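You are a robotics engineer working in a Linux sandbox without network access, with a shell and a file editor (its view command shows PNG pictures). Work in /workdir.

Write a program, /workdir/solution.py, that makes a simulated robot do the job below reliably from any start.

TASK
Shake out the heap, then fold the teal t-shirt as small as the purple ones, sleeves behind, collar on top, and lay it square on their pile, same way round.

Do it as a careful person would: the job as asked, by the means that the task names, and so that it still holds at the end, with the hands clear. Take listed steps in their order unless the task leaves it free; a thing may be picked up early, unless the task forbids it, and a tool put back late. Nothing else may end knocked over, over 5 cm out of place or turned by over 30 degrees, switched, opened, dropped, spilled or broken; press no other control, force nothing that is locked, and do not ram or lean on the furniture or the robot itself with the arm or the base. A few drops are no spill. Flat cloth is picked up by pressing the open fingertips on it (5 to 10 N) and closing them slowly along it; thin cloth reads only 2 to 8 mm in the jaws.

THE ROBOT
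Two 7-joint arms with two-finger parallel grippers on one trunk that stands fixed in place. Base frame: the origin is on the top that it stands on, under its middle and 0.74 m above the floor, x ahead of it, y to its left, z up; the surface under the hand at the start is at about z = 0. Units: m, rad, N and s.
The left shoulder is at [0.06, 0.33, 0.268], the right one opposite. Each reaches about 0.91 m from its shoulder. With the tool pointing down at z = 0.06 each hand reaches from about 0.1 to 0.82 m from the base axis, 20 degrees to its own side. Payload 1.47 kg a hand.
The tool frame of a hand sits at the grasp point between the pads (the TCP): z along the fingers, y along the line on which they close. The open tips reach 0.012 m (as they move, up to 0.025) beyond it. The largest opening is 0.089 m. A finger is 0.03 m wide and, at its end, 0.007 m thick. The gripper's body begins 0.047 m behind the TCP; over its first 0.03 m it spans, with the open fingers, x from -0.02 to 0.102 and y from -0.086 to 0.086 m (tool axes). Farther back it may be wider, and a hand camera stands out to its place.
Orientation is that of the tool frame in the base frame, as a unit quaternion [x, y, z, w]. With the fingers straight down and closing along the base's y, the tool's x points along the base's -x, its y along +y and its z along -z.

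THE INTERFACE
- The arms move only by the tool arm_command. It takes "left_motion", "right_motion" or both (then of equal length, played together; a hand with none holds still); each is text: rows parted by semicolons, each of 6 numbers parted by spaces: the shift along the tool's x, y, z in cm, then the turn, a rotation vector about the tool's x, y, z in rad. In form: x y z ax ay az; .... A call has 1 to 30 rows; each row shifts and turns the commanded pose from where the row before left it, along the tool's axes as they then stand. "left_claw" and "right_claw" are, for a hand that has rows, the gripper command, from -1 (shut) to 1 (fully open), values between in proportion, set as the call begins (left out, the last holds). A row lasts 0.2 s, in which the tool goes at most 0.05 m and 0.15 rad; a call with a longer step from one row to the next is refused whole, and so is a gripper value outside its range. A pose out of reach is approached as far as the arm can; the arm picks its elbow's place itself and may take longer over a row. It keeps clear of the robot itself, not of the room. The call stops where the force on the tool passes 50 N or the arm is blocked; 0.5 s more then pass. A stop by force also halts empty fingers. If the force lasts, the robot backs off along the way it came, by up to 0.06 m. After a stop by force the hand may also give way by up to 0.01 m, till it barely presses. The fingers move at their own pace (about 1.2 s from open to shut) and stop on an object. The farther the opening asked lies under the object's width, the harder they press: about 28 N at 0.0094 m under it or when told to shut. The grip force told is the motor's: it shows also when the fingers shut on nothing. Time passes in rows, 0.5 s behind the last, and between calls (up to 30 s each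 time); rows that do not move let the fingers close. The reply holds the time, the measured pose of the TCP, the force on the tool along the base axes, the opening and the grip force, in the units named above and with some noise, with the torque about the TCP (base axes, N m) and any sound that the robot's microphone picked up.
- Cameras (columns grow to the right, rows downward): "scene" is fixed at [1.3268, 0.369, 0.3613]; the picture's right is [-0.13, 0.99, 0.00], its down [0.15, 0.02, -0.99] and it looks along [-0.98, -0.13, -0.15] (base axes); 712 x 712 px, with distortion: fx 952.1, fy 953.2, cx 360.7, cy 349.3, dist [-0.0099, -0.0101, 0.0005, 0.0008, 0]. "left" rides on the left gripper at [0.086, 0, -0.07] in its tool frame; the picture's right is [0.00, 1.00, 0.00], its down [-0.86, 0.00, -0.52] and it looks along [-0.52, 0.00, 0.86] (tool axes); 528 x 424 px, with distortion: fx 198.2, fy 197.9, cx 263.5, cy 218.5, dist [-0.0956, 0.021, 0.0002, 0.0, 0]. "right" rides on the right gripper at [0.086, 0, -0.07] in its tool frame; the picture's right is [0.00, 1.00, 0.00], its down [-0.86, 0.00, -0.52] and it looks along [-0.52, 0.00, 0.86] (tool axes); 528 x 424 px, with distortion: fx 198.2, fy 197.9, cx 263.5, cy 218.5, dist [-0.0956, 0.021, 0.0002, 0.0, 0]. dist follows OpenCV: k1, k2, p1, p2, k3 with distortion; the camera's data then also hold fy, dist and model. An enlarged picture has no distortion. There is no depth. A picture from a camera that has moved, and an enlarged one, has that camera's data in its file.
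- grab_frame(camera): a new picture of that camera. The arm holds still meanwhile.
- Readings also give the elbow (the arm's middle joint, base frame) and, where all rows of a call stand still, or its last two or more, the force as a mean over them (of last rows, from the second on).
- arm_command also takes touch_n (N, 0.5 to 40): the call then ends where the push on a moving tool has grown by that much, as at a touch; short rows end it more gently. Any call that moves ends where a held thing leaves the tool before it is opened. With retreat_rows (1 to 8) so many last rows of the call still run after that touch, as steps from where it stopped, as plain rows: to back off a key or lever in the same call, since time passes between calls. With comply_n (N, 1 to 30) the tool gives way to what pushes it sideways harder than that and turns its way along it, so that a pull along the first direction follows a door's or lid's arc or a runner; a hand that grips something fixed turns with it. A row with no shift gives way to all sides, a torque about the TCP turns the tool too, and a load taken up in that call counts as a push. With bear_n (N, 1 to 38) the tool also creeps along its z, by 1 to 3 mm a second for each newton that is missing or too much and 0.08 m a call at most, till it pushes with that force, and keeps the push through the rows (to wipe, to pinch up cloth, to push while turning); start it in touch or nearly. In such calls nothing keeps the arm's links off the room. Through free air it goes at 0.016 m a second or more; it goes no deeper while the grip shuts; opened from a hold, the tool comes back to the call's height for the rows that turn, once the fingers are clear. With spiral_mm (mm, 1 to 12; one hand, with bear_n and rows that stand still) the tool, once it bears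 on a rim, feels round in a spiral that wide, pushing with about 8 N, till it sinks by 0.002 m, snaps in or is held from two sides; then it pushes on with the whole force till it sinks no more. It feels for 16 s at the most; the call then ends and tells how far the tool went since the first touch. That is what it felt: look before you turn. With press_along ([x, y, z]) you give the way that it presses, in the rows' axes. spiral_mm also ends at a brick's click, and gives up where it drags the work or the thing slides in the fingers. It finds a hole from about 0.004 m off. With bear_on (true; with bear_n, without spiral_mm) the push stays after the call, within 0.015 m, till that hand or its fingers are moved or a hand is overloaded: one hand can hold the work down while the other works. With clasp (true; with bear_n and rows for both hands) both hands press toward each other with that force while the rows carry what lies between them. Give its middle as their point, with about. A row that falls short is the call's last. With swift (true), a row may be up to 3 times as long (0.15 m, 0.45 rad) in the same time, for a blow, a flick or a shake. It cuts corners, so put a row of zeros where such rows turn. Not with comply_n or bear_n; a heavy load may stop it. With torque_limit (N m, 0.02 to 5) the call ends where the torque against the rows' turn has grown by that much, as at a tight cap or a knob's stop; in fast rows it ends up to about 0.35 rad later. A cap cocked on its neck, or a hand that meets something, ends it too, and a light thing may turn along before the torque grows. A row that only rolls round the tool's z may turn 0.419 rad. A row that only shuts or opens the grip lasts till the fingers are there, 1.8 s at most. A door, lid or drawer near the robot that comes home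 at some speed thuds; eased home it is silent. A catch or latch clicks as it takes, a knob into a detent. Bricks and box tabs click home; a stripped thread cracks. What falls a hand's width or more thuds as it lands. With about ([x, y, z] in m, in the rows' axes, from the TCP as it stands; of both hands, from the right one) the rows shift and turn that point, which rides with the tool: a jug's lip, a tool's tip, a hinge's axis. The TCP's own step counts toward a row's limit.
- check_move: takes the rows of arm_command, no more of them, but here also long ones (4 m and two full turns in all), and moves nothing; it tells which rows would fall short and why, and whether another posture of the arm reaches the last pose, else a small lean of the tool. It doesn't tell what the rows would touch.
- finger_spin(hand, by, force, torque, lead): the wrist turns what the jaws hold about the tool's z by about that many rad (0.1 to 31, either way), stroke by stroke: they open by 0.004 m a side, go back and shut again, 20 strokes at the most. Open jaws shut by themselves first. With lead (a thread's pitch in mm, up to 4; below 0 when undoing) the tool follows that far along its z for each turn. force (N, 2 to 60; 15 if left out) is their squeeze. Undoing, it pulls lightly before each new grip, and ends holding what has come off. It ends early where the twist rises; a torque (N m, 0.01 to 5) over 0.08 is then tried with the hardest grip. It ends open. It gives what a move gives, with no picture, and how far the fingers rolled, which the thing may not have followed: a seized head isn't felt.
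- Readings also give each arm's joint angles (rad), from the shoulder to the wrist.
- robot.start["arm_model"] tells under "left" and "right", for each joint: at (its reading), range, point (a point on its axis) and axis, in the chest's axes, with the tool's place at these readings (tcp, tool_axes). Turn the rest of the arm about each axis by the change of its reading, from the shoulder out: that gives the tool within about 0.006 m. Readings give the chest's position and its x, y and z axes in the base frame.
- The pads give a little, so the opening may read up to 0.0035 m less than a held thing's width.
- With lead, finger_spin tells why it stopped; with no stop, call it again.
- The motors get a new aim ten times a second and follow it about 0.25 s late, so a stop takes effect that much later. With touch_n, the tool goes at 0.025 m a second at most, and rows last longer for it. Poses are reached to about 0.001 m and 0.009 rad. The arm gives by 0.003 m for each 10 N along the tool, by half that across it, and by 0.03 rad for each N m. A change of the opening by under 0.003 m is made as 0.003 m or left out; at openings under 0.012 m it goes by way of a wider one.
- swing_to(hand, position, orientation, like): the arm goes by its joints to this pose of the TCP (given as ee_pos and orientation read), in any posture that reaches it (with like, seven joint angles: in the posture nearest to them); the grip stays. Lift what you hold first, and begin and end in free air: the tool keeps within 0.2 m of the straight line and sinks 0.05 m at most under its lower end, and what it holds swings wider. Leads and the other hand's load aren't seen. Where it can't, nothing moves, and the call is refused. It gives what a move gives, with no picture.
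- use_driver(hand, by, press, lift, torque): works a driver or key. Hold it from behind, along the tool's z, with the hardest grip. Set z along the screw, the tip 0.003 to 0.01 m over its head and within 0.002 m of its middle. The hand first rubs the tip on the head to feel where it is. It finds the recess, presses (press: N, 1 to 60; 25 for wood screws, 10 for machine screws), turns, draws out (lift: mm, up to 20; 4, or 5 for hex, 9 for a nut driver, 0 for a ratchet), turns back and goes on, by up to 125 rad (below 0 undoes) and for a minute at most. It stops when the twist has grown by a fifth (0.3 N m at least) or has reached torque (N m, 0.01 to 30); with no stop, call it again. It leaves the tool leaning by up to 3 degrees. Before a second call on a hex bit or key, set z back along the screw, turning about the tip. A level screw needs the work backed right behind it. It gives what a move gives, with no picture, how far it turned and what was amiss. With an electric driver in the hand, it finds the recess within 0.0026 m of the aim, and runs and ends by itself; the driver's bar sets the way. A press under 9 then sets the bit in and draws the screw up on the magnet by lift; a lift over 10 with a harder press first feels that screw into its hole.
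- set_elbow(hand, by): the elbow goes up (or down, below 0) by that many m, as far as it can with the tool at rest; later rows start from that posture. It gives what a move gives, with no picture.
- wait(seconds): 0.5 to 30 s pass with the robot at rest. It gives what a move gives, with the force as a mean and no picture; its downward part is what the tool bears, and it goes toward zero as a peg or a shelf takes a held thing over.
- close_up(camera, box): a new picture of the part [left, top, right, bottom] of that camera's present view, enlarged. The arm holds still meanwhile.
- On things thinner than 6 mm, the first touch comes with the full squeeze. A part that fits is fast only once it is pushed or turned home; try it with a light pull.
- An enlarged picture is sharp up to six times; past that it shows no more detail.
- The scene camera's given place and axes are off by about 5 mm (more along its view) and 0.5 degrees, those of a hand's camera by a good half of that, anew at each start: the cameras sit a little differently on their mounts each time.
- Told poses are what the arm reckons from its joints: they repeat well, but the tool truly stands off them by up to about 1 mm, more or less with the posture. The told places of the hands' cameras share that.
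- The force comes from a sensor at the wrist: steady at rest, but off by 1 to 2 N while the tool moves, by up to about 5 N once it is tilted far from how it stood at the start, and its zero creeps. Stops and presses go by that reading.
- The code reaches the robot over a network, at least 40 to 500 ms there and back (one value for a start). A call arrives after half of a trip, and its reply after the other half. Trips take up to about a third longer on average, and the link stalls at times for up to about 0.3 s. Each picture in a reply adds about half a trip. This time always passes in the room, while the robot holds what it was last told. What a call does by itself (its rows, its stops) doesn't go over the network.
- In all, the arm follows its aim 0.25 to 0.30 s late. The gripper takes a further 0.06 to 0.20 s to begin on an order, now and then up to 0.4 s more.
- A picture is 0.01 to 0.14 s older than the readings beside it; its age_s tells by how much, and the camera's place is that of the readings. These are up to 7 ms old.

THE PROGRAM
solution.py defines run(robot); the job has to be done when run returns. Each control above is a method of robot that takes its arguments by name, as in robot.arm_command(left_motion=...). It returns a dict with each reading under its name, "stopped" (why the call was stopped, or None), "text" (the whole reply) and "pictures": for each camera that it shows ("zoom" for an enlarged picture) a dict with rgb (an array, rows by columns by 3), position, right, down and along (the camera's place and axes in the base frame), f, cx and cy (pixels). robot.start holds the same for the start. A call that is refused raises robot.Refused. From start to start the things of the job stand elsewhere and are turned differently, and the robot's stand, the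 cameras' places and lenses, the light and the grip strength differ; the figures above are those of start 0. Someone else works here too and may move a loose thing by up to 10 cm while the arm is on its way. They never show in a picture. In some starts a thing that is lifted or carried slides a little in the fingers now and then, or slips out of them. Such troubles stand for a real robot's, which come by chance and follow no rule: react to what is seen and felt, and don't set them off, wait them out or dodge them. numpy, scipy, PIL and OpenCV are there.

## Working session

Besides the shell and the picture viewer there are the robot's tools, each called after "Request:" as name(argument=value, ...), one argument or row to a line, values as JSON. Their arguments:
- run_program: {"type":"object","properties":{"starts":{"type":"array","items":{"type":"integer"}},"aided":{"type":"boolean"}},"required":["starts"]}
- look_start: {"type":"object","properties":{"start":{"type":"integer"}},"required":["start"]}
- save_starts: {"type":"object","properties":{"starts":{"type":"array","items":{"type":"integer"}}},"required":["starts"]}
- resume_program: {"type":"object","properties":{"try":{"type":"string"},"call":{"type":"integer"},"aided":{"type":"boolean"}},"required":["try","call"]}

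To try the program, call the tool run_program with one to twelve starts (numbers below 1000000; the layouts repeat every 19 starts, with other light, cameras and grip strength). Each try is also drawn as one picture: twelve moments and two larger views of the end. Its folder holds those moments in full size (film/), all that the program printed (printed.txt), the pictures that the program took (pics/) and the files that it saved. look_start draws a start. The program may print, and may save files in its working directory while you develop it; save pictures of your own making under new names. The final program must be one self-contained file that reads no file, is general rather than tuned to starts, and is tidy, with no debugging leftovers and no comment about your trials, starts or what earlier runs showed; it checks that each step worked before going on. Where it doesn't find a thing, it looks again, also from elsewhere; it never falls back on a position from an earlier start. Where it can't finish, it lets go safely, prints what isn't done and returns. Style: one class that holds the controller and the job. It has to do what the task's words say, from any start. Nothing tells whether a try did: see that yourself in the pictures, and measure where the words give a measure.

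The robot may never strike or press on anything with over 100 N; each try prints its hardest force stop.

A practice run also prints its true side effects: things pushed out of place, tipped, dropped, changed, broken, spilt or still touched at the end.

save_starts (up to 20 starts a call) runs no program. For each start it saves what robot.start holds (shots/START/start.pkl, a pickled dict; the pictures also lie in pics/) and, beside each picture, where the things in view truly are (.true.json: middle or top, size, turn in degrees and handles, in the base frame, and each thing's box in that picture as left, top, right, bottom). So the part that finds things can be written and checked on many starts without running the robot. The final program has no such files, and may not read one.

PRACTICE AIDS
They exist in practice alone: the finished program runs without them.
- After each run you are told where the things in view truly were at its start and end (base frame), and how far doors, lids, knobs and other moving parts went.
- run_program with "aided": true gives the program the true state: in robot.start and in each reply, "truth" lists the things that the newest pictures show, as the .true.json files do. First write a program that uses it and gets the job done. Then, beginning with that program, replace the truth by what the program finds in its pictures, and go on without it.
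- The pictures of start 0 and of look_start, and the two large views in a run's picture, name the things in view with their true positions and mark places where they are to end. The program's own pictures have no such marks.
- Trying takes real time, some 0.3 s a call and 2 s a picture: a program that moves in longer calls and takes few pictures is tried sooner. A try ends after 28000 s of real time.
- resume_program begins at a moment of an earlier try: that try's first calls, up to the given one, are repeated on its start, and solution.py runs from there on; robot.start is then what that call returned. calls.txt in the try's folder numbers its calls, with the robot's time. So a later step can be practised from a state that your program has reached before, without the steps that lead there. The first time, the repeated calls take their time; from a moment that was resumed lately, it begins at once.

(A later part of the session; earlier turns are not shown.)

Request:
run_program(
  starts=[0,6,2,9,1,3,5,10],
  aided=true,
)

```text
start 0: the program ran to its end; ended at 54 s after 39 calls; force stops 0; side effects: none; picture: runs/004_start0/film.png
truly, at the start (base frame, m): teal painting t-shirt middle [0.326, 0.416, 0.032], its own corners (two of the hem, then the upper outer ends) [[0.259, 0.417, 0.002], [0.313, 0.42, 0.001], [0.369, 0.322, 0.001], [0.268, 0.497, 0.001]], the middle of its top edge [0.421, 0.394, 0.002], 21% lying open; folded purple t-shirt middle [0.32, 0.047, 0.04], turned 95.0 degrees; folded purple t-shirt middle [0.308, 0.04, 0.019], turned 92.0 degrees; t-shirt board middle [0.315, 0.042, 0.005], turned 93.0 degrees
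truly, at the end (base frame, m): teal painting t-shirt middle [0.537, 0.154, -0.022], its own corners (two of the hem, then the upper outer ends) [[0.469, 0.189, 0.002], [0.501, 0.134, 0.001], [0.571, 0.081, -0.238], [0.42, 0.221, 0.001]], the middle of its top edge [0.551, 0.175, -0.043], 20% lying open; funnel middle [0.575, -0.61, 0.271], turned 180.0 degrees
[0.501, 0.134, 0.001], [0.571, 0.081, -0.238], [0.42, 0.221, 0.001]], 'lies_open': 0.2, 'neck': [0.551, 0.175, -0.043]}
#24 pic s1 rt=1.5 (712, 712, 3)
#25 t=38.0 rt=1.8/174 r p=[ 0.499 -0.25   0.721] F=[-0.7  0.1  0. ] w=0.0576 q=[ 0.4  -0.55 -0.25  1.78  0.56  0.74 -0.68]
#26 t=39.8 rt=1.6/176 l p=[0.5   0.    0.851] F=[-0.2 -0.2 -0.4] w=0.0000 q=[ 0.26 -0.11  0.34  1.26  0.1   0.42 -0.06]
#26 t=39.8 rt=1.6/176 r p=[ 0.436 -0.258  0.5  ] F=[-0.6 -0.2 -0.1] w=0.0576 q=[ 0.87 -1.06 -0.84  2.46  0.93  0.8  -1.63]
#27 t=40.9 rt=1.0/177 r p=[ 0.436 -0.16   0.319] F=[-0.3 -0.2 -0.2] w=0.0888 q=[ 1.24 -1.15 -1.16  2.76  1.25  0.41 -2.32]
#28 pic h2_0 rt=1.6 (424, 528, 3)
  STOP arm_command stopped in row 2 (right hand): the arm was blocked; the commanded pose is now the measured one
#29 t=42.5 rt=1.2/180 r p=[ 0.527 -0.166  0.32 ] F=[0.  0.8 0. ] w=0.0888 q=[ 1.87 -1.   -1.72  1.99  0.67  1.18 -1.94]
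#30 pic h2_1 rt=1.0 (424, 528, 3)
   TRUTH {'centre': [0.537, 0.154, -0.022], 'corners': [[0.614, 0.171, 0.05], [0.481, 0.26, 0.003], [0.41, 0.215, 0.008], [0.559, 0.039, -0.002]], 'top_z': 0.07, 'own_corners': [[0.469, 0.189, 0.002], [0.501, 0.134, 0.001], [0.571, 0.081, -0.238], [0.42, 0.221, 0.001]], 'lies_open': 0.2, 'neck': [0.551, 0.175, -0.043]}
lowest [0.507 0.073 0.1  ]
#31 t=44.8 rt=1.9/183 r p=[0.508 0.078 0.119] F=[-0.4  0.4 -0.1] w=0.0888 q=[ 2.41 -1.74 -1.69  2.12  1.08  0.02 -2.86]
#32 pic g2 rt=1.3 (424, 528, 3)
#33 t=47.9 rt=2.3/186 r p=[0.508 0.077 0.12 ] F=[-0.2  0.  -0.6] w=0.0000 q=[ 2.4  -1.74 -1.69  2.12  1.08  0.02 -2.85]
#34 t=51.2 rt=4.1/191 l p=[0.5  0.25 0.72] F=[-0.4 -0.5 -0.9] w=0.0000 q=[ 0.38 -0.55 -0.24  1.78  0.56  0.74 -0.68]
#34 t=51.2 rt=4.1/191 r p=[ 0.497 -0.248  0.721] F=[-0.4  0.2 -0.5] w=0.0000 q=[ 2.54 -0.65 -0.56  0.68  1.66 -1.49 -3.07]
   TRUTH {'centre': [0.537, 0.154, -0.022], 'corners': [[0.614, 0.171, 0.05], [0.481, 0.26, 0.003], [0.41, 0.215, 0.008], [0.559, 0.039, -0.002]], 'top_z': 0.07, 'own_corners': [[0.469, 0.189, 0.002], [0.501, 0.134, 0.001], [0.571, 0.081, -0.238], [0.42, 0.221, 0.001]], 'lies_open': 0.2, 'neck': [0.551, 0.175, -0.043]}
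#35 pic s2 rt=1.6 (712, 712, 3)
#36 t=53.3 rt=2.1/194 l p=[0.5   0.251 0.47 ] F=[-0.4 -0.2 -0.7] w=0.0000 q=[ 0.69 -0.83 -0.42  2.56  0.85  0.15 -1.2 ]
#36 t=53.3 rt=2.1/194 r p=[ 0.501 -0.251  0.469] F=[-0.6  0.3 -0.1] w=0.0000 q=[ 1.97 -1.43 -0.6   2.26  1.52 -1.14 -2.4 ]
#37 pic end rt=1.6 (712, 712, 3)
#38 pic endl rt=1.1 (424, 528, 3)
#39 pic endr rt=1.5 (424, 528, 3)

start 6: the program ran to its end; ended at 60 s after 39 calls; force stops 1, the hardest at 50 N; side effects: paint tee is still touched; picture: runs/004_start6/film.png
truly, at the start (base frame, m): teal painting t-shirt middle [0.329, 0.399, 0.032], its own corners (two of the hem, then the upper outer ends) [[0.314, 0.361, 0.001], [0.312, 0.413, 0.001], [0.32, 0.515, 0.003], [0.391, 0.36, 0.001]], the middle of its top edge [0.326, 0.434, 0.05], 19% lying open; folded purple t-shirt middle [0.363, 0.068, 0.04], turned 73.0 degrees; folded purple t-shirt middle [0.354, 0.067, 0.019], turned 71.0 degrees; t-shirt board middle [0.357, 0.065, 0.005], turned 72.0 degrees
truly, at the end (base frame, m): teal painting t-shirt middle [0.504, 0.029, 0.418], its own corners (two of the hem, then the upper outer ends) [[0.502, -0.154, 0.476], [0.48, -0.092, 0.447], [0.52, 0.146, 0.444], [0.484, 0.038, 0.237]], the middle of its top edge [0.471, 0.148, 0.465], 22% lying open
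4]}
#24 pic s1 rt=2.7 (712, 712, 3)
#25 t=44.1 rt=12.3/277 r p=[ 0.5   -0.185  0.72 ] F=[ 0.3 -0.4 -0.1] w=0.0570 q=[ 0.45 -0.52 -0.15  1.8   0.45  0.63 -0.52]
#26 t=45.9 rt=11.2/288 l p=[0.499 0.    0.85 ] F=[-0.2  0.1  1. ] w=0.0049 q=[ 0.32 -0.11  0.29  1.26  0.1   0.42 -0.06]
#26 t=45.9 rt=11.2/288 r p=[ 0.436 -0.258  0.499] F=[ 0.1 -0.5 -0.1] w=0.0570 q=[ 0.94 -1.14 -0.86  2.48  0.82  0.74 -1.56]
#27 t=47.0 rt=6.0/294 r p=[ 0.436 -0.157  0.321] F=[ 0.  -0.9 -0.2] w=0.0889 q=[ 1.32 -1.32 -1.2   2.78  1.05  0.25 -2.2 ]
#28 pic h2_0 rt=1.6 (424, 528, 3)
  STOP arm_command stopped in row 2 (right hand): the force on the tool passed its limit at 50 N (the readings are from after the stop); the commanded pose is now the measured one
#29 t=48.5 rt=8.0/304 r p=[ 0.525 -0.166  0.323] F=[ 0.2 -0.3 -0.4] w=0.0889 q=[ 1.83 -1.12 -1.63  2.04  0.54  1.08 -1.86] SHORT 0.005
#30 pic h2_1 rt=1.5 (424, 528, 3)
   TRUTH {'centre': [0.506, -0.028, 0.724], 'corners': [[0.554, -0.089, 0.62], [0.556, 0.007, 0.839], [0.438, 0.015, 0.802], [0.469, -0.077, 0.581]], 'top_z': 0.893, 'own_corners': [[0.523, -0.079, 0.499], [0.518, -0.075, 0.612], [0.523, -0.014, 0.832], [0.517, 0.002, 0.606]], 'lies_open': 0.09, 'neck': [0.458, -0.008, 0.849]}
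lowest [ 0.553 -0.039  0.478]
#31 t=51.2 rt=13.1/318 r p=[ 0.555 -0.036  0.498] F=[ 0.1 -0.5  0. ] w=0.0889 q=[ 1.94 -0.84 -1.24  2.01  0.91  0.49 -1.71]
#32 pic g2 rt=1.4 (424, 528, 3)
#33 t=55.4 rt=18.3/338 r p=[ 0.555 -0.035  0.499] F=[ 0.1 -0.8 -0.2] w=0.0028 q=[ 1.95 -0.84 -1.24  2.01  0.92  0.48 -1.71]
#34 t=57.1 rt=12.0/350 l p=[0.499 0.156 0.72 ] F=[-0.4  0.1  1.1] w=0.0049 q=[ 0.4  -0.5  -0.06  1.79  0.44  0.6  -0.47]
#34 t=57.1 rt=12.0/350 r p=[ 0.5   -0.156  0.719] F=[ 0.2 -0.4 -0.3] w=0.0028 q=[ 0.55 -0.5  -0.17  1.8   0.31  0.57 -0.4 ]
   TRUTH {'centre': [0.503, 0.029, 0.669], 'corners': [[0.553, -0.132, 0.715], [0.557, 0.162, 0.706], [0.464, 0.158, 0.669], [0.479, -0.168, 0.736]], 'top_z': 0.765, 'own_corners': [[0.502, -0.155, 0.725], [0.479, -0.092, 0.696], [0.518, 0.145, 0.695], [0.483, 0.038, 0.489]], 'lies_open': 0.22, 'neck': [0.469, 0.147, 0.717]}
#35 pic s2 rt=2.1 (712, 712, 3)
#36 t=59.3 rt=11.1/363 l p=[0.501 0.156 0.469] F=[-0.4 -0.2  1. ] w=0.0049 q=[ 0.88 -0.69 -0.35  2.57  0.69 -0.11 -0.89]
#36 t=59.3 rt=11.1/363 r p=[ 0.501 -0.155  0.47 ] F=[-0.1  0.   0. ] w=0.0028 q=[ 0.9  -0.7  -0.39  2.59  0.47 -0.11 -0.71]
#37 pic end rt=2.3 (712, 712, 3)
#38 pic endl rt=2.0 (424, 528, 3)
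#39 pic endr rt=2.2 (424, 528, 3)

start 2: the program crashed; ended at 35 s after 19 calls; force stops 0; side effects: paint tee is still touched; picture: runs/004_start2/film.png
truly, at the start (base frame, m): teal painting t-shirt middle [0.324, 0.404, 0.032], its own corners (two of the hem, then the upper outer ends) [[0.391, 0.403, 0.002], [0.337, 0.4, 0.001], [0.282, 0.498, 0.001], [0.382, 0.323, 0.001]], the middle of its top edge [0.229, 0.426, 0.002], 20% lying open; folded purple t-shirt middle [0.353, 0.086, 0.04], turned 100.0 degrees; folded purple t-shirt middle [0.342, 0.074, 0.019], turned 97.0 degrees; t-shirt board middle [0.349, 0.081, 0.005], turned 99.0 degrees
truly, at the end (base frame, m): teal painting t-shirt middle [0.508, 0.044, 0.788], its own corners (two of the hem, then the upper outer ends) [[0.578, 0.016, 0.643], [0.565, -0.009, 0.626], [0.534, 0.013, 0.82], [0.477, -0.028, 0.848]], the middle of its top edge [0.534, 0.025, 0.848], 10% lying open; folded purple t-shirt middle [0.353, 0.086, 0.04], turned 100.0 degrees; folded purple t-shirt middle [0.342, 0.074, 0.019], turned 97.0 degrees; t-shirt board middle [0.349, 0.081, 0.005], turned 99.0 degrees
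[0.521, 0.016, 0.605]}
lowest [ 0.524 -0.007  0.592]
#9 t=16.8 rt=15.3/93 r p=[ 0.524 -0.004  0.613] F=[2.5 0.9 0. ] w=0.0888 q=[ 1.02 -0.18 -0.65  1.78  1.52  1.03 -1.66]
#10 pic g0 rt=2.1 (424, 528, 3)
#11 t=24.7 rt=59.4/154 r p=[ 0.524 -0.003  0.613] F=[2.1 0.8 0.1] w=0.0068 q=[ 1.02 -0.17 -0.65  1.78  1.52  1.02 -1.66]
#12 t=26.5 rt=28.4/183 l p=[0.499 0.098 0.72 ] F=[ 0.  -1.9  0.4] w=0.0040 q=[ 0.3  -0.44  0.11  1.76  0.42  0.54 -0.37]
#12 t=26.5 rt=28.4/183 r p=[ 0.502 -0.099  0.718] F=[ 1.6  0.8 -0.6] w=0.0068 q=[ 0.35 -0.43  0.07  1.75  0.38  0.55 -0.35]
   TRUTH {'centre': [0.518, 0.004, 0.702], 'corners': [[0.554, 0.155, 0.632], [0.485, 0.151, 0.59], [0.463, -0.124, 0.724], [0.566, -0.089, 0.728]], 'top_z': 0.763, 'own_corners': [[0.55, 0.082, 0.568], [0.497, 0.135, 0.562], [0.528, -0.092, 0.679], [0.478, -0.125, 0.725]], 'lies_open': 0.18, 'neck': [0.534, -0.075, 0.705]}
#13 pic s0 rt=4.1 (712, 712, 3)
#14 t=29.1 rt=20.5/207 l p=[0.5   0.098 0.72 ] F=[-0.4 -0.6 -0.1] w=0.0576 q=[ 0.29 -0.43  0.11  1.75  0.41  0.55 -0.37]
#15 t=31.1 rt=22.2/229 l p=[0.436 0.258 0.499] F=[-0.2  0.2  0.2] w=0.0576 q=[ 0.81 -1.   -0.83  2.46  1.    0.87 -1.68]
#15 t=31.1 rt=22.2/229 r p=[ 0.5  -0.    0.85] F=[ 1.3  0.5 -0.7] w=0.0068 q=[ 0.27 -0.11  0.33  1.26  0.1   0.42 -0.05]
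#16 t=32.3 rt=12.8/242 l p=[0.436 0.158 0.321] F=[-0.5  0.1  0.6] w=0.0888 q=[ 1.18 -1.   -1.12  2.74  1.38  0.56 -2.39]
#17 pic h1_0 rt=5.4 (424, 528, 3)
#18 t=34.0 rt=13.7/261 l p=[0.529 0.168 0.319] F=[-0.4  0.5  0.1] w=0.0888 q=[ 1.9  -0.93 -1.77  1.97  0.74  1.24 -1.99]
#19 pic h1_1 rt=3.5 (424, 528, 3)
   TRUTH {'centre': [0.508, 0.043, 0.788], 'corners': [[0.577, 0.02, 0.64], [0.553, 0.102, 0.598], [0.459, 0.1, 0.695], [0.468, -0.034, 0.856]], 'top_z': 0.898, 'own_corners': [[0.571, 0.011, 0.642], [0.552, -0.013, 0.626], [0.535, 0.012, 0.82], [0.478, -0.028, 0.848]], 'lies_open': 0.1, 'neck': [0.534, 0.024, 0.848]}
Traceback (most recent call last):
  File "solution.py", line 209, in run
    low = b.lowest(pics, top) if not DRY else top - [0, 0, 0.35 + 0.1 * it]; print("lowest", low)
          ~~~~~~~~^^^^^^^^^^^
  File "solution.py", line 162, in lowest
    z0 = np.sort(g[:, 2])[3]
         ~~~~~~~~~~~~~~~~^^^
IndexError: index 3 is out of bounds for axis 0 with size 0

start 9: the program crashed; ended at 32 s after 19 calls; force stops 0; side effects: paint tee is still touched; picture: runs/004_start9/film.png
truly, at the start (base frame, m): teal painting t-shirt middle [0.321, 0.421, 0.032], its own corners (two of the hem, then the upper outer ends) [[0.336, 0.459, 0.001], [0.338, 0.407, 0.001], [0.33, 0.305, 0.003], [0.259, 0.46, 0.001]], the middle of its top edge [0.324, 0.386, 0.05], 20% lying open; folded purple t-shirt middle [0.351, 0.041, 0.04], turned 104.0 degrees; folded purple t-shirt middle [0.341, 0.028, 0.019], turned 101.0 degrees; t-shirt board middle [0.347, 0.035, 0.005], turned 102.0 degrees
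truly, at the end (base frame, m): teal painting t-shirt middle [0.529, 0.028, 0.71], its own corners (two of the hem, then the upper outer ends) [[0.539, 0.002, 0.84], [0.521, 0.021, 0.824], [0.554, -0.021, 0.582], [0.593, -0.014, 0.587]], the middle of its top edge [0.515, 0.073, 0.514], 10% lying open; folded purple t-shirt middle [0.351, 0.041, 0.04], turned 104.0 degrees; folded purple t-shirt middle [0.341, 0.028, 0.019], turned 101.0 degrees; t-shirt board middle [0.347, 0.035, 0.005], turned 102.0 degrees
2, 'neck': [0.51, -0.014, 0.781]}
lowest [ 0.549 -0.042  0.592]
#9 t=15.5 rt=16.5/106 r p=[ 0.55  -0.037  0.612] F=[0.7 2.2 0.1] w=0.0888 q=[ 1.11 -0.12 -0.87  1.72  1.52  1.15 -1.65]
#10 pic g0 rt=2.8 (424, 528, 3)
#11 t=22.6 rt=59.9/169 r p=[ 0.55  -0.038  0.611] F=[0.7 1.8 0.4] w=0.0064 q=[ 1.11 -0.12 -0.86  1.72  1.52  1.15 -1.65]
#12 t=24.6 rt=21.1/190 l p=[0.501 0.099 0.721] F=[ 0.3 -0.3 -0.5] w=0.0048 q=[ 0.41 -0.43  0.03  1.76  0.35  0.53 -0.34]
#12 t=24.6 rt=21.1/190 r p=[ 0.5   -0.099  0.721] F=[1.3 0.2 0.6] w=0.0064 q=[ 0.4  -0.43  0.03  1.75  0.33  0.53 -0.32]
   TRUTH {'centre': [0.53, 0.025, 0.677], 'corners': [[0.569, 0.125, 0.618], [0.521, 0.155, 0.637], [0.465, -0.12, 0.739], [0.565, -0.108, 0.702]], 'top_z': 0.765, 'own_corners': [[0.536, -0.093, 0.703], [0.515, -0.079, 0.69], [0.527, 0.09, 0.524], [0.56, 0.103, 0.563]], 'lies_open': 0.19, 'neck': [0.524, 0.101, 0.643]}
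#13 pic s0 rt=3.1 (712, 712, 3)
#14 t=27.0 rt=16.4/209 l p=[0.501 0.099 0.721] F=[ 0.3 -0.1 -0.2] w=0.0580 q=[ 0.41 -0.43  0.03  1.76  0.35  0.52 -0.34]
#15 t=28.9 rt=12.3/221 l p=[0.434 0.257 0.5  ] F=[0.1 0.3 0. ] w=0.0580 q=[ 0.94 -1.16 -0.86  2.49  0.8   0.71 -1.54]
#15 t=28.9 rt=12.3/221 r p=[ 0.5   -0.001  0.85 ] F=[1.4 0.6 0.6] w=0.0064 q=[ 0.34 -0.11  0.26  1.26  0.09  0.43 -0.05]
#16 t=30.1 rt=6.8/228 l p=[0.436 0.158 0.32 ] F=[ 0.4  0.  -0.7] w=0.0888 q=[ 1.32 -1.34 -1.2   2.79  1.    0.24 -2.16]
#17 pic h1_0 rt=3.3 (424, 528, 3)
#18 t=31.7 rt=6.5/238 l p=[0.529 0.168 0.32 ] F=[ 0.2  0.3 -0.5] w=0.0888 q=[ 1.86 -1.16 -1.64  2.    0.51  1.11 -1.83]
#19 pic h1_1 rt=2.2 (424, 528, 3)
   TRUTH {'centre': [0.53, 0.03, 0.71], 'corners': [[0.614, 0.054, 0.584], [0.477, 0.076, 0.724], [0.46, -0.022, 0.865], [0.6, -0.017, 0.605]], 'top_z': 0.886, 'own_corners': [[0.538, 0.002, 0.84], [0.521, 0.021, 0.824], [0.558, -0.017, 0.581], [0.596, -0.007, 0.587]], 'lies_open': 0.11, 'neck': [0.515, 0.077, 0.514]}
Traceback (most recent call last):
  File "solution.py", line 209, in run
    low = b.lowest(pics, top) if not DRY else top - [0, 0, 0.35 + 0.1 * it]; print("lowest", low)
          ~~~~~~~~^^^^^^^^^^^
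  File "solution.py", line 162, in lowest
    z0 = np.sort(g[:, 2])[3]
         ~~~~~~~~~~~~~~~~^^^
IndexError: index 3 is out of bounds for axis 0 with size 0

start 1: the program ran to its end; ended at 61 s after 39 calls; force stops 0; side effects: paint tee is still touched; picture: runs/004_start1/film.png
truly, at the start (base frame, m): teal painting t-shirt middle [0.329, 0.399, 0.032], its own corners (two of the hem, then the upper outer ends) [[0.314, 0.361, 0.001], [0.312, 0.413, 0.001], [0.32, 0.515, 0.003], [0.391, 0.36, 0.001]], the middle of its top edge [0.326, 0.434, 0.05], 19% lying open; folded purple t-shirt middle [0.316, -0.002, 0.04], turned 99.0 degrees; folded purple t-shirt middle [0.304, -0.013, 0.019], turned 97.0 degrees; t-shirt board middle [0.311, -0.007, 0.005], turned 98.0 degrees
truly, at the end (base frame, m): teal painting t-shirt middle [0.495, 0.018, 0.415], its own corners (two of the hem, then the upper outer ends) [[0.5, -0.184, 0.439], [0.47, -0.062, 0.302], [0.477, 0.199, 0.452], [0.488, -0.005, 0.244]], the middle of its top edge [0.463, 0.158, 0.449], 24% lying open
pen': 0.25, 'neck': [0.457, 0.161, 0.709]}
#24 pic s1 rt=2.0 (712, 712, 3)
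#25 t=46.3 rt=12.1/304 r p=[ 0.5   -0.183  0.72 ] F=[ 0.7 -2.7 -3.6] w=0.0580 q=[ 0.42 -0.52 -0.14  1.79  0.47  0.63 -0.53]
#26 t=48.1 rt=10.5/315 l p=[ 0.501 -0.     0.849] F=[ 0.6 -0.7  0.2] w=0.0039 q=[ 0.59 -0.1   0.05  1.26  0.02  0.42 -0.01]
#26 t=48.1 rt=10.5/315 r p=[ 0.436 -0.258  0.5  ] F=[ 1.7 -3.1 -3.4] w=0.0580 q=[ 0.92 -1.12 -0.86  2.47  0.84  0.75 -1.57]
#27 t=49.2 rt=5.5/320 r p=[ 0.435 -0.158  0.32 ] F=[ 2.3 -3.2 -3.4] w=0.0888 q=[ 1.3  -1.3  -1.19  2.78  1.07  0.27 -2.2 ]
#28 pic h2_0 rt=2.0 (424, 528, 3)
  STOP arm_command stopped in row 2 (right hand): the arm was blocked (forearm on something outside); the commanded pose is now the measured one
#29 t=50.7 rt=7.2/330 r p=[ 0.524 -0.161  0.321] F=[ 1.8 -1.8 -1.8] w=0.0888 q=[ 1.86 -1.12 -1.65  2.02  0.56  1.11 -1.87] SHORT 0.008
#30 pic h2_1 rt=1.3 (424, 528, 3)
   TRUTH {'centre': [0.49, -0.023, 0.682], 'corners': [[0.56, -0.015, 0.854], [0.492, 0.033, 0.561], [0.421, -0.055, 0.53], [0.444, -0.085, 0.55]], 'top_z': 0.881, 'own_corners': [[0.532, -0.029, 0.415], [0.511, -0.051, 0.566], [0.484, 0.014, 0.827], [0.454, 0.016, 0.563]], 'lies_open': 0.08, 'neck': [0.457, -0.007, 0.826]}
lowest [ 0.518 -0.031  0.424]
#31 t=52.6 rt=8.4/339 r p=[ 0.519 -0.027  0.444] F=[ 1.8 -2.9 -2.4] w=0.0888 q=[ 1.9  -0.94 -1.21  2.2   1.    0.38 -1.87]
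#32 pic g2 rt=1.3 (424, 528, 3)
#33 t=56.7 rt=20.9/362 r p=[ 0.519 -0.026  0.444] F=[ 1.6 -2.6 -2.5] w=0.0028 q=[ 1.91 -0.94 -1.2   2.2   1.    0.37 -1.88]
#34 t=58.7 rt=15.1/377 l p=[0.5   0.183 0.721] F=[ 0.2 -0.9  0.4] w=0.0039 q=[ 0.63 -0.54 -0.26  1.81  0.28  0.59 -0.41]
#34 t=58.7 rt=15.1/377 r p=[ 0.499 -0.183  0.72 ] F=[ 0.9 -2.9 -4.1] w=0.0028 q=[ 0.49 -0.52 -0.17  1.8   0.39  0.61 -0.48]
   TRUTH {'centre': [0.495, 0.018, 0.667], 'corners': [[0.554, 0.174, 0.704], [0.47, 0.205, 0.71], [0.467, -0.197, 0.743], [0.525, -0.172, 0.746]], 'top_z': 0.759, 'own_corners': [[0.5, -0.183, 0.689], [0.462, -0.064, 0.557], [0.479, 0.199, 0.704], [0.485, -0.005, 0.495]], 'lies_open': 0.26, 'neck': [0.465, 0.158, 0.701]}
#35 pic s2 rt=2.2 (712, 712, 3)
#36 t=60.7 rt=10.8/390 l p=[0.498 0.184 0.47 ] F=[-0.1 -0.5 -0.2] w=0.0039 q=[ 0.88 -0.78 -0.46  2.62  0.38 -0.07 -0.7 ]
#36 t=60.7 rt=10.8/390 r p=[ 0.499 -0.184  0.47 ] F=[ 0.9 -2.9 -3.1] w=0.0028 q=[ 0.86 -0.76 -0.4   2.6   0.58 -0.06 -0.85]
#37 pic end rt=1.9 (712, 712, 3)
#38 pic endl rt=1.8 (424, 528, 3)
#39 pic endr rt=2.2 (424, 528, 3)

start 3: the program crashed; ended at 39 s after 19 calls; force stops 0; side effects: paint tee is still touched; picture: runs/004_start3/film.png
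truly, at the start (base frame, m): teal painting t-shirt middle [0.324, 0.404, 0.032], its own corners (two of the hem, then the upper outer ends) [[0.391, 0.403, 0.002], [0.337, 0.4, 0.001], [0.281, 0.498, 0.001], [0.382, 0.323, 0.001]], the middle of its top edge [0.229, 0.426, 0.002], 20% lying open; folded purple t-shirt middle [0.305, 0.047, 0.04], turned 87.0 degrees; folded purple t-shirt middle [0.295, 0.046, 0.019], turned 85.0 degrees; t-shirt board middle [0.299, 0.042, 0.005], turned 86.0 degrees
truly, at the end (base frame, m): teal painting t-shirt middle [0.505, 0.042, 0.776], its own corners (two of the hem, then the upper outer ends) [[0.594, 0.045, 0.625], [0.596, 0.012, 0.611], [0.532, 0.007, 0.82], [0.469, -0.035, 0.845]], the middle of its top edge [0.547, 0.025, 0.841], 10% lying open; folded purple t-shirt middle [0.305, 0.047, 0.04], turned 87.0 degrees; folded purple t-shirt middle [0.295, 0.046, 0.019], turned 85.0 degrees; t-shirt board middle [0.299, 0.042, 0.005], turned 86.0 degrees
, 0.011, 0.604]}
lowest [ 0.532 -0.009  0.592]
#9 t=18.5 rt=18.8/108 r p=[ 0.531 -0.005  0.614] F=[-1.4  0.7 -0.1] w=0.0888 q=[ 1.11 -0.15 -0.75  1.75  1.51  1.04 -1.64]
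#10 pic g0 rt=4.0 (424, 528, 3)
#11 t=26.9 rt=61.7/173 r p=[ 0.531 -0.004  0.613] F=[-1.4  0.9  0.1] w=0.0072 q=[ 1.11 -0.16 -0.75  1.75  1.51  1.04 -1.64]
#12 t=28.9 rt=23.0/196 l p=[0.501 0.099 0.72 ] F=[ 0.5 -4.1 -0.3] w=0.0040 q=[ 0.39 -0.43  0.04  1.76  0.36  0.53 -0.34]
#12 t=28.9 rt=23.0/196 r p=[ 0.5   -0.099  0.72 ] F=[ 0.   1.3 -0.4] w=0.0072 q=[ 0.39 -0.43  0.04  1.76  0.34  0.53 -0.32]
   TRUTH {'centre': [0.519, 0.005, 0.701], 'corners': [[0.555, 0.15, 0.631], [0.495, 0.158, 0.598], [0.468, -0.132, 0.727], [0.55, -0.103, 0.719]], 'top_z': 0.761, 'own_corners': [[0.565, 0.045, 0.586], [0.49, 0.132, 0.558], [0.528, -0.095, 0.682], [0.468, -0.132, 0.727]], 'lies_open': 0.18, 'neck': [0.542, -0.069, 0.697]}
#13 pic s0 rt=4.4 (712, 712, 3)
#14 t=31.9 rt=19.6/220 l p=[0.501 0.099 0.72 ] F=[ 0.6 -2.8 -0.7] w=0.0580 q=[ 0.38 -0.43  0.04  1.75  0.35  0.54 -0.34]
#15 t=33.8 rt=18.4/239 l p=[0.436 0.256 0.499] F=[ 1.7 -4.1 -1.5] w=0.0580 q=[ 0.93 -1.13 -0.86  2.48  0.85  0.74 -1.58]
#15 t=33.8 rt=18.4/239 r p=[0.501 0.    0.85 ] F=[-0.4  1.  -0.2] w=0.0072 q=[ 0.32 -0.11  0.29  1.25  0.08  0.42 -0.04]
#16 t=35.2 rt=12.2/251 l p=[0.436 0.159 0.32 ] F=[ 1.6 -4.3 -1.4] w=0.0888 q=[ 1.3  -1.3  -1.19  2.78  1.07  0.27 -2.21]
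#17 pic h1_0 rt=5.2 (424, 528, 3)
#18 t=37.9 rt=17.0/273 l p=[0.53  0.169 0.32 ] F=[ 2.7 -4.2 -1.8] w=0.0888 q=[ 1.86 -1.12 -1.66  2.    0.55  1.12 -1.87]
#19 pic h1_1 rt=3.8 (424, 528, 3)
   TRUTH {'centre': [0.505, 0.042, 0.776], 'corners': [[0.595, 0.012, 0.61], [0.525, 0.101, 0.575], [0.441, 0.074, 0.677], [0.469, -0.035, 0.845]], 'top_z': 0.89, 'own_corners': [[0.593, 0.044, 0.625], [0.595, 0.012, 0.61], [0.533, 0.008, 0.82], [0.469, -0.035, 0.845]], 'lies_open': 0.1, 'neck': [0.547, 0.025, 0.841]}
Traceback (most recent call last):
  File "solution.py", line 209, in run
    low = b.lowest(pics, top) if not DRY else top - [0, 0, 0.35 + 0.1 * it]; print("lowest", low)
          ~~~~~~~~^^^^^^^^^^^
  File "solution.py", line 162, in lowest
    z0 = np.sort(g[:, 2])[3]
         ~~~~~~~~~~~~~~~~^^^
IndexError: index 3 is out of bounds for axis 0 with size 0

start 5: the program crashed; ended at 33 s after 19 calls; force stops 0; side effects: paint tee is still touched; picture: runs/004_start5/film.png
truly, at the start (base frame, m): teal painting t-shirt middle [0.321, 0.421, 0.032], its own corners (two of the hem, then the upper outer ends) [[0.336, 0.459, 0.001], [0.338, 0.407, 0.001], [0.33, 0.305, 0.003], [0.259, 0.46, 0.001]], the middle of its top edge [0.324, 0.386, 0.05], 20% lying open; folded purple t-shirt middle [0.314, 0.029, 0.04], turned 68.0 degrees; folded purple t-shirt middle [0.305, 0.025, 0.019], turned 65.0 degrees; t-shirt board middle [0.308, 0.026, 0.005], turned 67.0 degrees
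truly, at the end (base frame, m): teal painting t-shirt middle [0.528, 0.031, 0.711], its own corners (two of the hem, then the upper outer ends) [[0.538, 0.007, 0.832], [0.531, 0.023, 0.836], [0.542, -0.017, 0.582], [0.566, -0.033, 0.591]], the middle of its top edge [0.541, 0.049, 0.522], 11% lying open; folded purple t-shirt middle [0.314, 0.029, 0.04], turned 68.0 degrees; folded purple t-shirt middle [0.305, 0.025, 0.019], turned 65.0 degrees; t-shirt board middle [0.308, 0.026, 0.005], turned 67.0 degrees
22, -0.014, 0.787]}
lowest [ 0.586 -0.024  0.586]
#9 t=17.4 rt=13.9/105 r p=[ 0.586 -0.02   0.606] F=[ 1.5  0.3 -0.1] w=0.0888 q=[ 1.07  0.11 -0.96  1.57  1.68  1.3  -1.64]
#10 pic g0 rt=3.0 (424, 528, 3)
#11 t=22.2 rt=30.7/139 r p=[ 0.586 -0.02   0.606] F=[1.5 0.2 0.2] w=0.0056 q=[ 1.07  0.11 -0.96  1.57  1.68  1.3  -1.64]
#12 t=24.3 rt=22.1/161 l p=[0.5   0.102 0.72 ] F=[-0.3  0.6 -1.8] w=0.0048 q=[ 0.48 -0.44 -0.03  1.76  0.27  0.53 -0.29]
#12 t=24.3 rt=22.1/161 r p=[ 0.5   -0.102  0.72 ] F=[ 0.2  0.4 -0.3] w=0.0056 q=[ 0.51 -0.44 -0.04  1.77  0.26  0.52 -0.28]
   TRUTH {'centre': [0.531, 0.012, 0.673], 'corners': [[0.554, 0.123, 0.619], [0.506, 0.126, 0.641], [0.465, -0.124, 0.737], [0.556, -0.11, 0.696]], 'top_z': 0.761, 'own_corners': [[0.534, -0.092, 0.691], [0.528, -0.082, 0.696], [0.531, 0.044, 0.53], [0.564, 0.035, 0.545]], 'lies_open': 0.17, 'neck': [0.51, 0.111, 0.642]}
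#13 pic s0 rt=6.0 (712, 712, 3)
#14 t=27.2 rt=18.6/186 l p=[0.5   0.102 0.72 ] F=[-0.2  0.8 -1.7] w=0.0579 q=[ 0.48 -0.44 -0.03  1.76  0.27  0.52 -0.28]
#15 t=29.4 rt=14.0/200 l p=[0.436 0.258 0.5  ] F=[-1.5  0.7 -1.7] w=0.0579 q=[ 1.03 -1.25 -0.89  2.49  0.65  0.66 -1.44]
#15 t=29.4 rt=14.0/200 r p=[ 0.5  -0.    0.85] F=[ 0.7  0.4 -0.5] w=0.0056 q=[ 0.45 -0.11  0.17  1.26  0.06  0.42 -0.04]
#16 t=30.7 rt=7.9/208 l p=[0.437 0.158 0.321] F=[-1.5  0.8 -1.8] w=0.0888 q=[ 1.35 -1.45 -1.25  2.82  0.73  0.16 -1.96]
#17 pic h1_0 rt=4.2 (424, 528, 3)
#18 t=32.6 rt=8.8/221 l p=[0.529 0.168 0.319] F=[-2.   0.3 -1.4] w=0.0888 q=[ 1.85 -1.27 -1.59  2.01  0.39  1.06 -1.75]
#19 pic h1_1 rt=3.1 (424, 528, 3)
   TRUTH {'centre': [0.525, 0.03, 0.711], 'corners': [[0.58, 0.065, 0.559], [0.482, 0.09, 0.757], [0.461, -0.023, 0.866], [0.56, -0.044, 0.602]], 'top_z': 0.884, 'own_corners': [[0.538, 0.007, 0.833], [0.531, 0.023, 0.837], [0.537, -0.017, 0.582], [0.561, -0.034, 0.591]], 'lies_open': 0.11, 'neck': [0.536, 0.049, 0.522]}
Traceback (most recent call last):
  File "solution.py", line 209, in run
    low = b.lowest(pics, top) if not DRY else top - [0, 0, 0.35 + 0.1 * it]; print("lowest", low)
          ~~~~~~~~^^^^^^^^^^^
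  File "solution.py", line 162, in lowest
    z0 = np.sort(g[:, 2])[3]
         ~~~~~~~~~~~~~~~~^^^
IndexError: index 3 is out of bounds for axis 0 with size 0

start 10: the program crashed; ended at 53 s after 30 calls; force stops 0; side effects: none; picture: runs/004_start10/film.png
truly, at the start (base frame, m): teal painting t-shirt middle [0.326, 0.416, 0.032], its own corners (two of the hem, then the upper outer ends) [[0.259, 0.417, 0.002], [0.313, 0.42, 0.001], [0.369, 0.322, 0.001], [0.268, 0.497, 0.001]], the middle of its top edge [0.421, 0.394, 0.002], 21% lying open; folded purple t-shirt middle [0.291, 0.004, 0.04], turned 63.0 degrees; folded purple t-shirt middle [0.282, 0.0, 0.019], turned 61.0 degrees; t-shirt board middle [0.284, 0.002, 0.005], turned 62.0 degrees
truly, at the end (base frame, m): teal painting t-shirt middle [0.436, -0.242, 0.025], its own corners (two of the hem, then the upper outer ends) [[0.534, -0.269, 0.002], [0.461, -0.318, 0.002], [0.298, -0.159, 0.002], [0.475, -0.225, 0.001]], the middle of its top edge [0.47, -0.193, 0.043], 25% lying open; folded purple t-shirt middle [0.291, 0.004, 0.04], turned 63.0 degrees; folded purple t-shirt middle [0.282, 0.0, 0.019], turned 61.0 degrees; t-shirt board middle [0.284, 0.002, 0.005], turned 62.0 degrees
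.098  0.346]
#20 t=38.1 rt=12.1/221 l p=[ 0.558 -0.101  0.366] F=[0.  0.  0.5] w=0.0888 q=[ 2.49 -1.12 -1.46  1.95  1.12  0.12 -2.24]
#21 pic g1 rt=2.2 (424, 528, 3)
#22 t=42.7 rt=16.7/240 l p=[ 0.557 -0.102  0.366] F=[-0.2 -0.2  0.1] w=0.0000 q=[ 2.5  -1.12 -1.46  1.94  1.12  0.11 -2.24]
#23 t=45.5 rt=15.9/256 l p=[0.5   0.223 0.72 ] F=[0.3 0.1 0.3] w=0.0000 q=[ 0.51 -0.55 -0.26  1.8   0.43  0.67 -0.56]
#23 t=45.5 rt=15.9/256 r p=[ 0.501 -0.222  0.721] F=[ 0.2  0.3 -0.2] w=0.0020 q=[ 0.41 -0.54 -0.2   1.79  0.52  0.69 -0.62]
   TRUTH {'centre': [0.511, -0.183, 0.457], 'corners': [[0.578, -0.194, 0.522], [0.511, -0.119, 0.398], [0.433, -0.152, 0.315], [0.494, -0.249, 0.655]], 'top_z': 0.735, 'own_corners': [[0.513, -0.199, 0.235], [0.448, -0.201, 0.406], [0.515, -0.202, 0.704], [0.492, -0.142, 0.255]], 'lies_open': 0.09, 'neck': [0.556, -0.173, 0.479]}
#24 pic s1 rt=3.6 (712, 712, 3)
#25 t=48.1 rt=8.4/268 r p=[ 0.501 -0.221  0.72 ] F=[ 0.3  0.1 -0.2] w=0.0572 q=[ 0.41 -0.54 -0.2   1.79  0.52  0.69 -0.62]
#26 t=49.9 rt=10.1/278 l p=[ 0.499 -0.     0.85 ] F=[ 0.3 -0.2 -0.8] w=0.0000 q=[ 0.41 -0.11  0.21  1.25  0.06  0.43 -0.02]
#26 t=49.9 rt=10.1/278 r p=[ 0.436 -0.257  0.5  ] F=[0.1 0.  0.1] w=0.0572 q=[ 0.9  -1.09 -0.86  2.47  0.88  0.78 -1.6 ]
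#27 t=51.1 rt=5.9/284 r p=[ 0.436 -0.158  0.321] F=[-0.1  0.6  0.3] w=0.0888 q=[ 1.29 -1.23 -1.18  2.76  1.18  0.34 -2.28]
#28 pic h2_0 rt=3.2 (424, 528, 3)
#29 t=52.7 rt=1.5/288 r p=[ 0.525 -0.164  0.319] F=[-1.8  1.2  1.5] w=0.0888 q=[ 1.87 -1.03 -1.7   2.    0.63  1.16 -1.92] SHORT 0.005
#30 pic h2_1 rt=1.2 (424, 528, 3)
   TRUTH {'centre': [0.436, -0.242, 0.025], 'corners': [[0.559, -0.211, 0.02], [0.291, -0.148, 0.019], [0.287, -0.222, 0.004], [0.472, -0.359, 0.01]], 'top_z': 0.082, 'own_corners': [[0.534, -0.269, 0.002], [0.461, -0.318, 0.002], [0.298, -0.159, 0.002], [0.475, -0.225, 0.001]], 'lies_open': 0.25, 'neck': [0.47, -0.193, 0.043]}
Traceback (most recent call last):
  File "solution.py", line 209, in run
    low = b.lowest(pics, top) if not DRY else top - [0, 0, 0.35 + 0.1 * it]; print("lowest", low)
          ~~~~~~~~^^^^^^^^^^^
  File "solution.py", line 162, in lowest
    z0 = np.sort(g[:, 2])[3]
         ~~~~~~~~~~~~~~~~^^^
IndexError: index 3 is out of bounds for axis 0 with size 0
```

```bash
cd /workdir && python3 dev/mont.py runs/004_start{1,10,3,5}/v_{h0_1,g0,h1_0,h1_1}.pkl runs/004_start1/v_{h2_0,g2,end,endl}.pkl -c 4 -w 450 -g 1.4; grep -h -E "lowest|TRUTH" runs/004_start{1,10,0}/printed.txt | sed "s/'corners'.*'top_z'//" | cut -c1-250
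```

```text
   TRUTH {'centre': [0.528, -0.029, 0.725], : 0.898, 'own_corners': [[0.495, -0.001, 0.515], [0.549, -0.064, 0.549], [0.588, -0.063, 0.702], [0.505, -0.079, 0.685]], 'lies_open': 0.09, 'neck': [0.513, -0.055, 0.87]}
lowest [0.539 0.069 0.508]
   TRUTH {'centre': [0.526, 0.034, 0.663], : 0.756, 'own_corners': [[0.491, -0.147, 0.722], [0.495, -0.088, 0.503], [0.569, 0.106, 0.551], [0.555, 0.01, 0.587]], 'lies_open': 0.17, 'neck': [0.526, 0.083, 0.729]}
   TRUTH {'centre': [0.512, 0.016, 0.637], : 0.884, 'own_corners': [[0.491, -0.006, 0.85], [0.485, -0.033, 0.642], [0.542, 0.044, 0.421], [0.47, 0.053, 0.566]], 'lies_open': 0.1, 'neck': [0.498, 0.045, 0.473]}
lowest [0.53  0.024 0.424]
   TRUTH {'centre': [0.494, 0.019, 0.666], : 0.756, 'own_corners': [[0.491, -0.189, 0.722], [0.513, -0.052, 0.547], [0.478, 0.199, 0.704], [0.444, 0.009, 0.496]], 'lies_open': 0.25, 'neck': [0.457, 0.161, 0.709]}
   TRUTH {'centre': [0.49, -0.023, 0.682], : 0.881, 'own_corners': [[0.532, -0.029, 0.415], [0.511, -0.051, 0.566], [0.484, 0.014, 0.827], [0.454, 0.016, 0.563]], 'lies_open': 0.08, 'neck': [0.457, -0.007, 0.826]}
lowest [ 0.518 -0.031  0.424]
   TRUTH {'centre': [0.495, 0.018, 0.667], : 0.759, 'own_corners': [[0.5, -0.183, 0.689], [0.462, -0.064, 0.557], [0.479, 0.199, 0.704], [0.485, -0.005, 0.495]], 'lies_open': 0.26, 'neck': [0.465, 0.158, 0.701]}
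   TRUTH {'centre': [0.541, -0.011, 0.754], : 0.882, 'own_corners': [[0.551, 0.004, 0.693], [0.516, -0.052, 0.648], [0.581, -0.078, 0.637], [0.5, 0.023, 0.637]], 'lies_open': 0.14, 'neck': [0.601, 0.02, 0.69]}
lowest [ 0.542 -0.079  0.622]
   TRUTH {'centre': [0.529, 0.052, 0.632], : 0.748, 'own_corners': [[0.551, 0.093, 0.553], [0.516, 0.037, 0.5], [0.516, -0.068, 0.701], [0.483, 0.108, 0.504]], 'lies_open': 0.15, 'neck': [0.552, 0.053, 0.542]}
   TRUTH {'centre': [0.525, 0.015, 0.594], : 0.87, 'own_corners': [[0.562, 0.027, 0.375], [0.548, -0.054, 0.537], [0.519, 0.017, 0.84], [0.49, 0.039, 0.392]], 'lies_open': 0.1, 'neck': [0.599, 0.053, 0.626]}
lowest [ 0.557 -0.098  0.346]
   TRUTH {'centre': [0.511, -0.183, 0.457], : 0.735, 'own_corners': [[0.513, -0.199, 0.235], [0.448, -0.201, 0.406], [0.515, -0.202, 0.704], [0.492, -0.142, 0.255]], 'lies_open': 0.09, 'neck': [0.556, -0.173, 0.479]}
   TRUTH {'centre': [0.436, -0.242, 0.025], : 0.082, 'own_corners': [[0.534, -0.269, 0.002], [0.461, -0.318, 0.002], [0.298, -0.159, 0.002], [0.475, -0.225, 0.001]], 'lies_open': 0.25, 'neck': [0.47, -0.193, 0.043]}
    low = b.lowest(pics, top) if not DRY else top - [0, 0, 0.35 + 0.1 * it]; print("lowest", low)
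  File "solution.py", line 162, in lowest
   TRUTH {'centre': [0.545, -0.015, 0.756], : 0.879, 'own_corners': [[0.552, 0.01, 0.685], [0.563, 0.006, 0.725], [0.583, -0.089, 0.633], [0.496, 0.006, 0.635]], 'lies_open': 0.13, 'neck': [0.606, 0.019, 0.688]}
lowest [ 0.537 -0.072  0.622]
   TRUTH {'centre': [0.535, 0.074, 0.619], : 0.748, 'own_corners': [[0.541, 0.102, 0.55], [0.552, 0.094, 0.585], [0.573, 0.005, 0.489], [0.478, 0.101, 0.505]], 'lies_open': 0.13, 'neck': [0.594, 0.1, 0.548]}
   TRUTH {'centre': [0.537, 0.154, -0.022], : 0.07, 'own_corners': [[0.469, 0.189, 0.002], [0.501, 0.134, 0.001], [0.571, 0.081, -0.238], [0.42, 0.221, 0.001]], 'lies_open': 0.2, 'neck': [0.551, 0.175, -0.043]}
lowest [0.502 0.133 0.1  ]
   TRUTH {'centre': [0.537, 0.154, -0.022], : 0.07, 'own_corners': [[0.469, 0.189, 0.002], [0.501, 0.134, 0.001], [0.571, 0.081, -0.238], [0.42, 0.221, 0.001]], 'lies_open': 0.2, 'neck': [0.551, 0.175, -0.043]}
   TRUTH {'centre': [0.537, 0.154, -0.022], : 0.07, 'own_corners': [[0.469, 0.189, 0.002], [0.501, 0.134, 0.001], [0.571, 0.081, -0.238], [0.42, 0.221, 0.001]], 'lies_open': 0.2, 'neck': [0.551, 0.175, -0.043]}
lowest [0.507 0.073 0.1  ]
   TRUTH {'centre': [0.537, 0.154, -0.022], : 0.07, 'own_corners': [[0.469, 0.189, 0.002], [0.501, 0.134, 0.001], [0.571, 0.081, -0.238], [0.42, 0.221, 0.001]], 'lies_open': 0.2, 'neck': [0.551, 0.175, -0.043]}
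```

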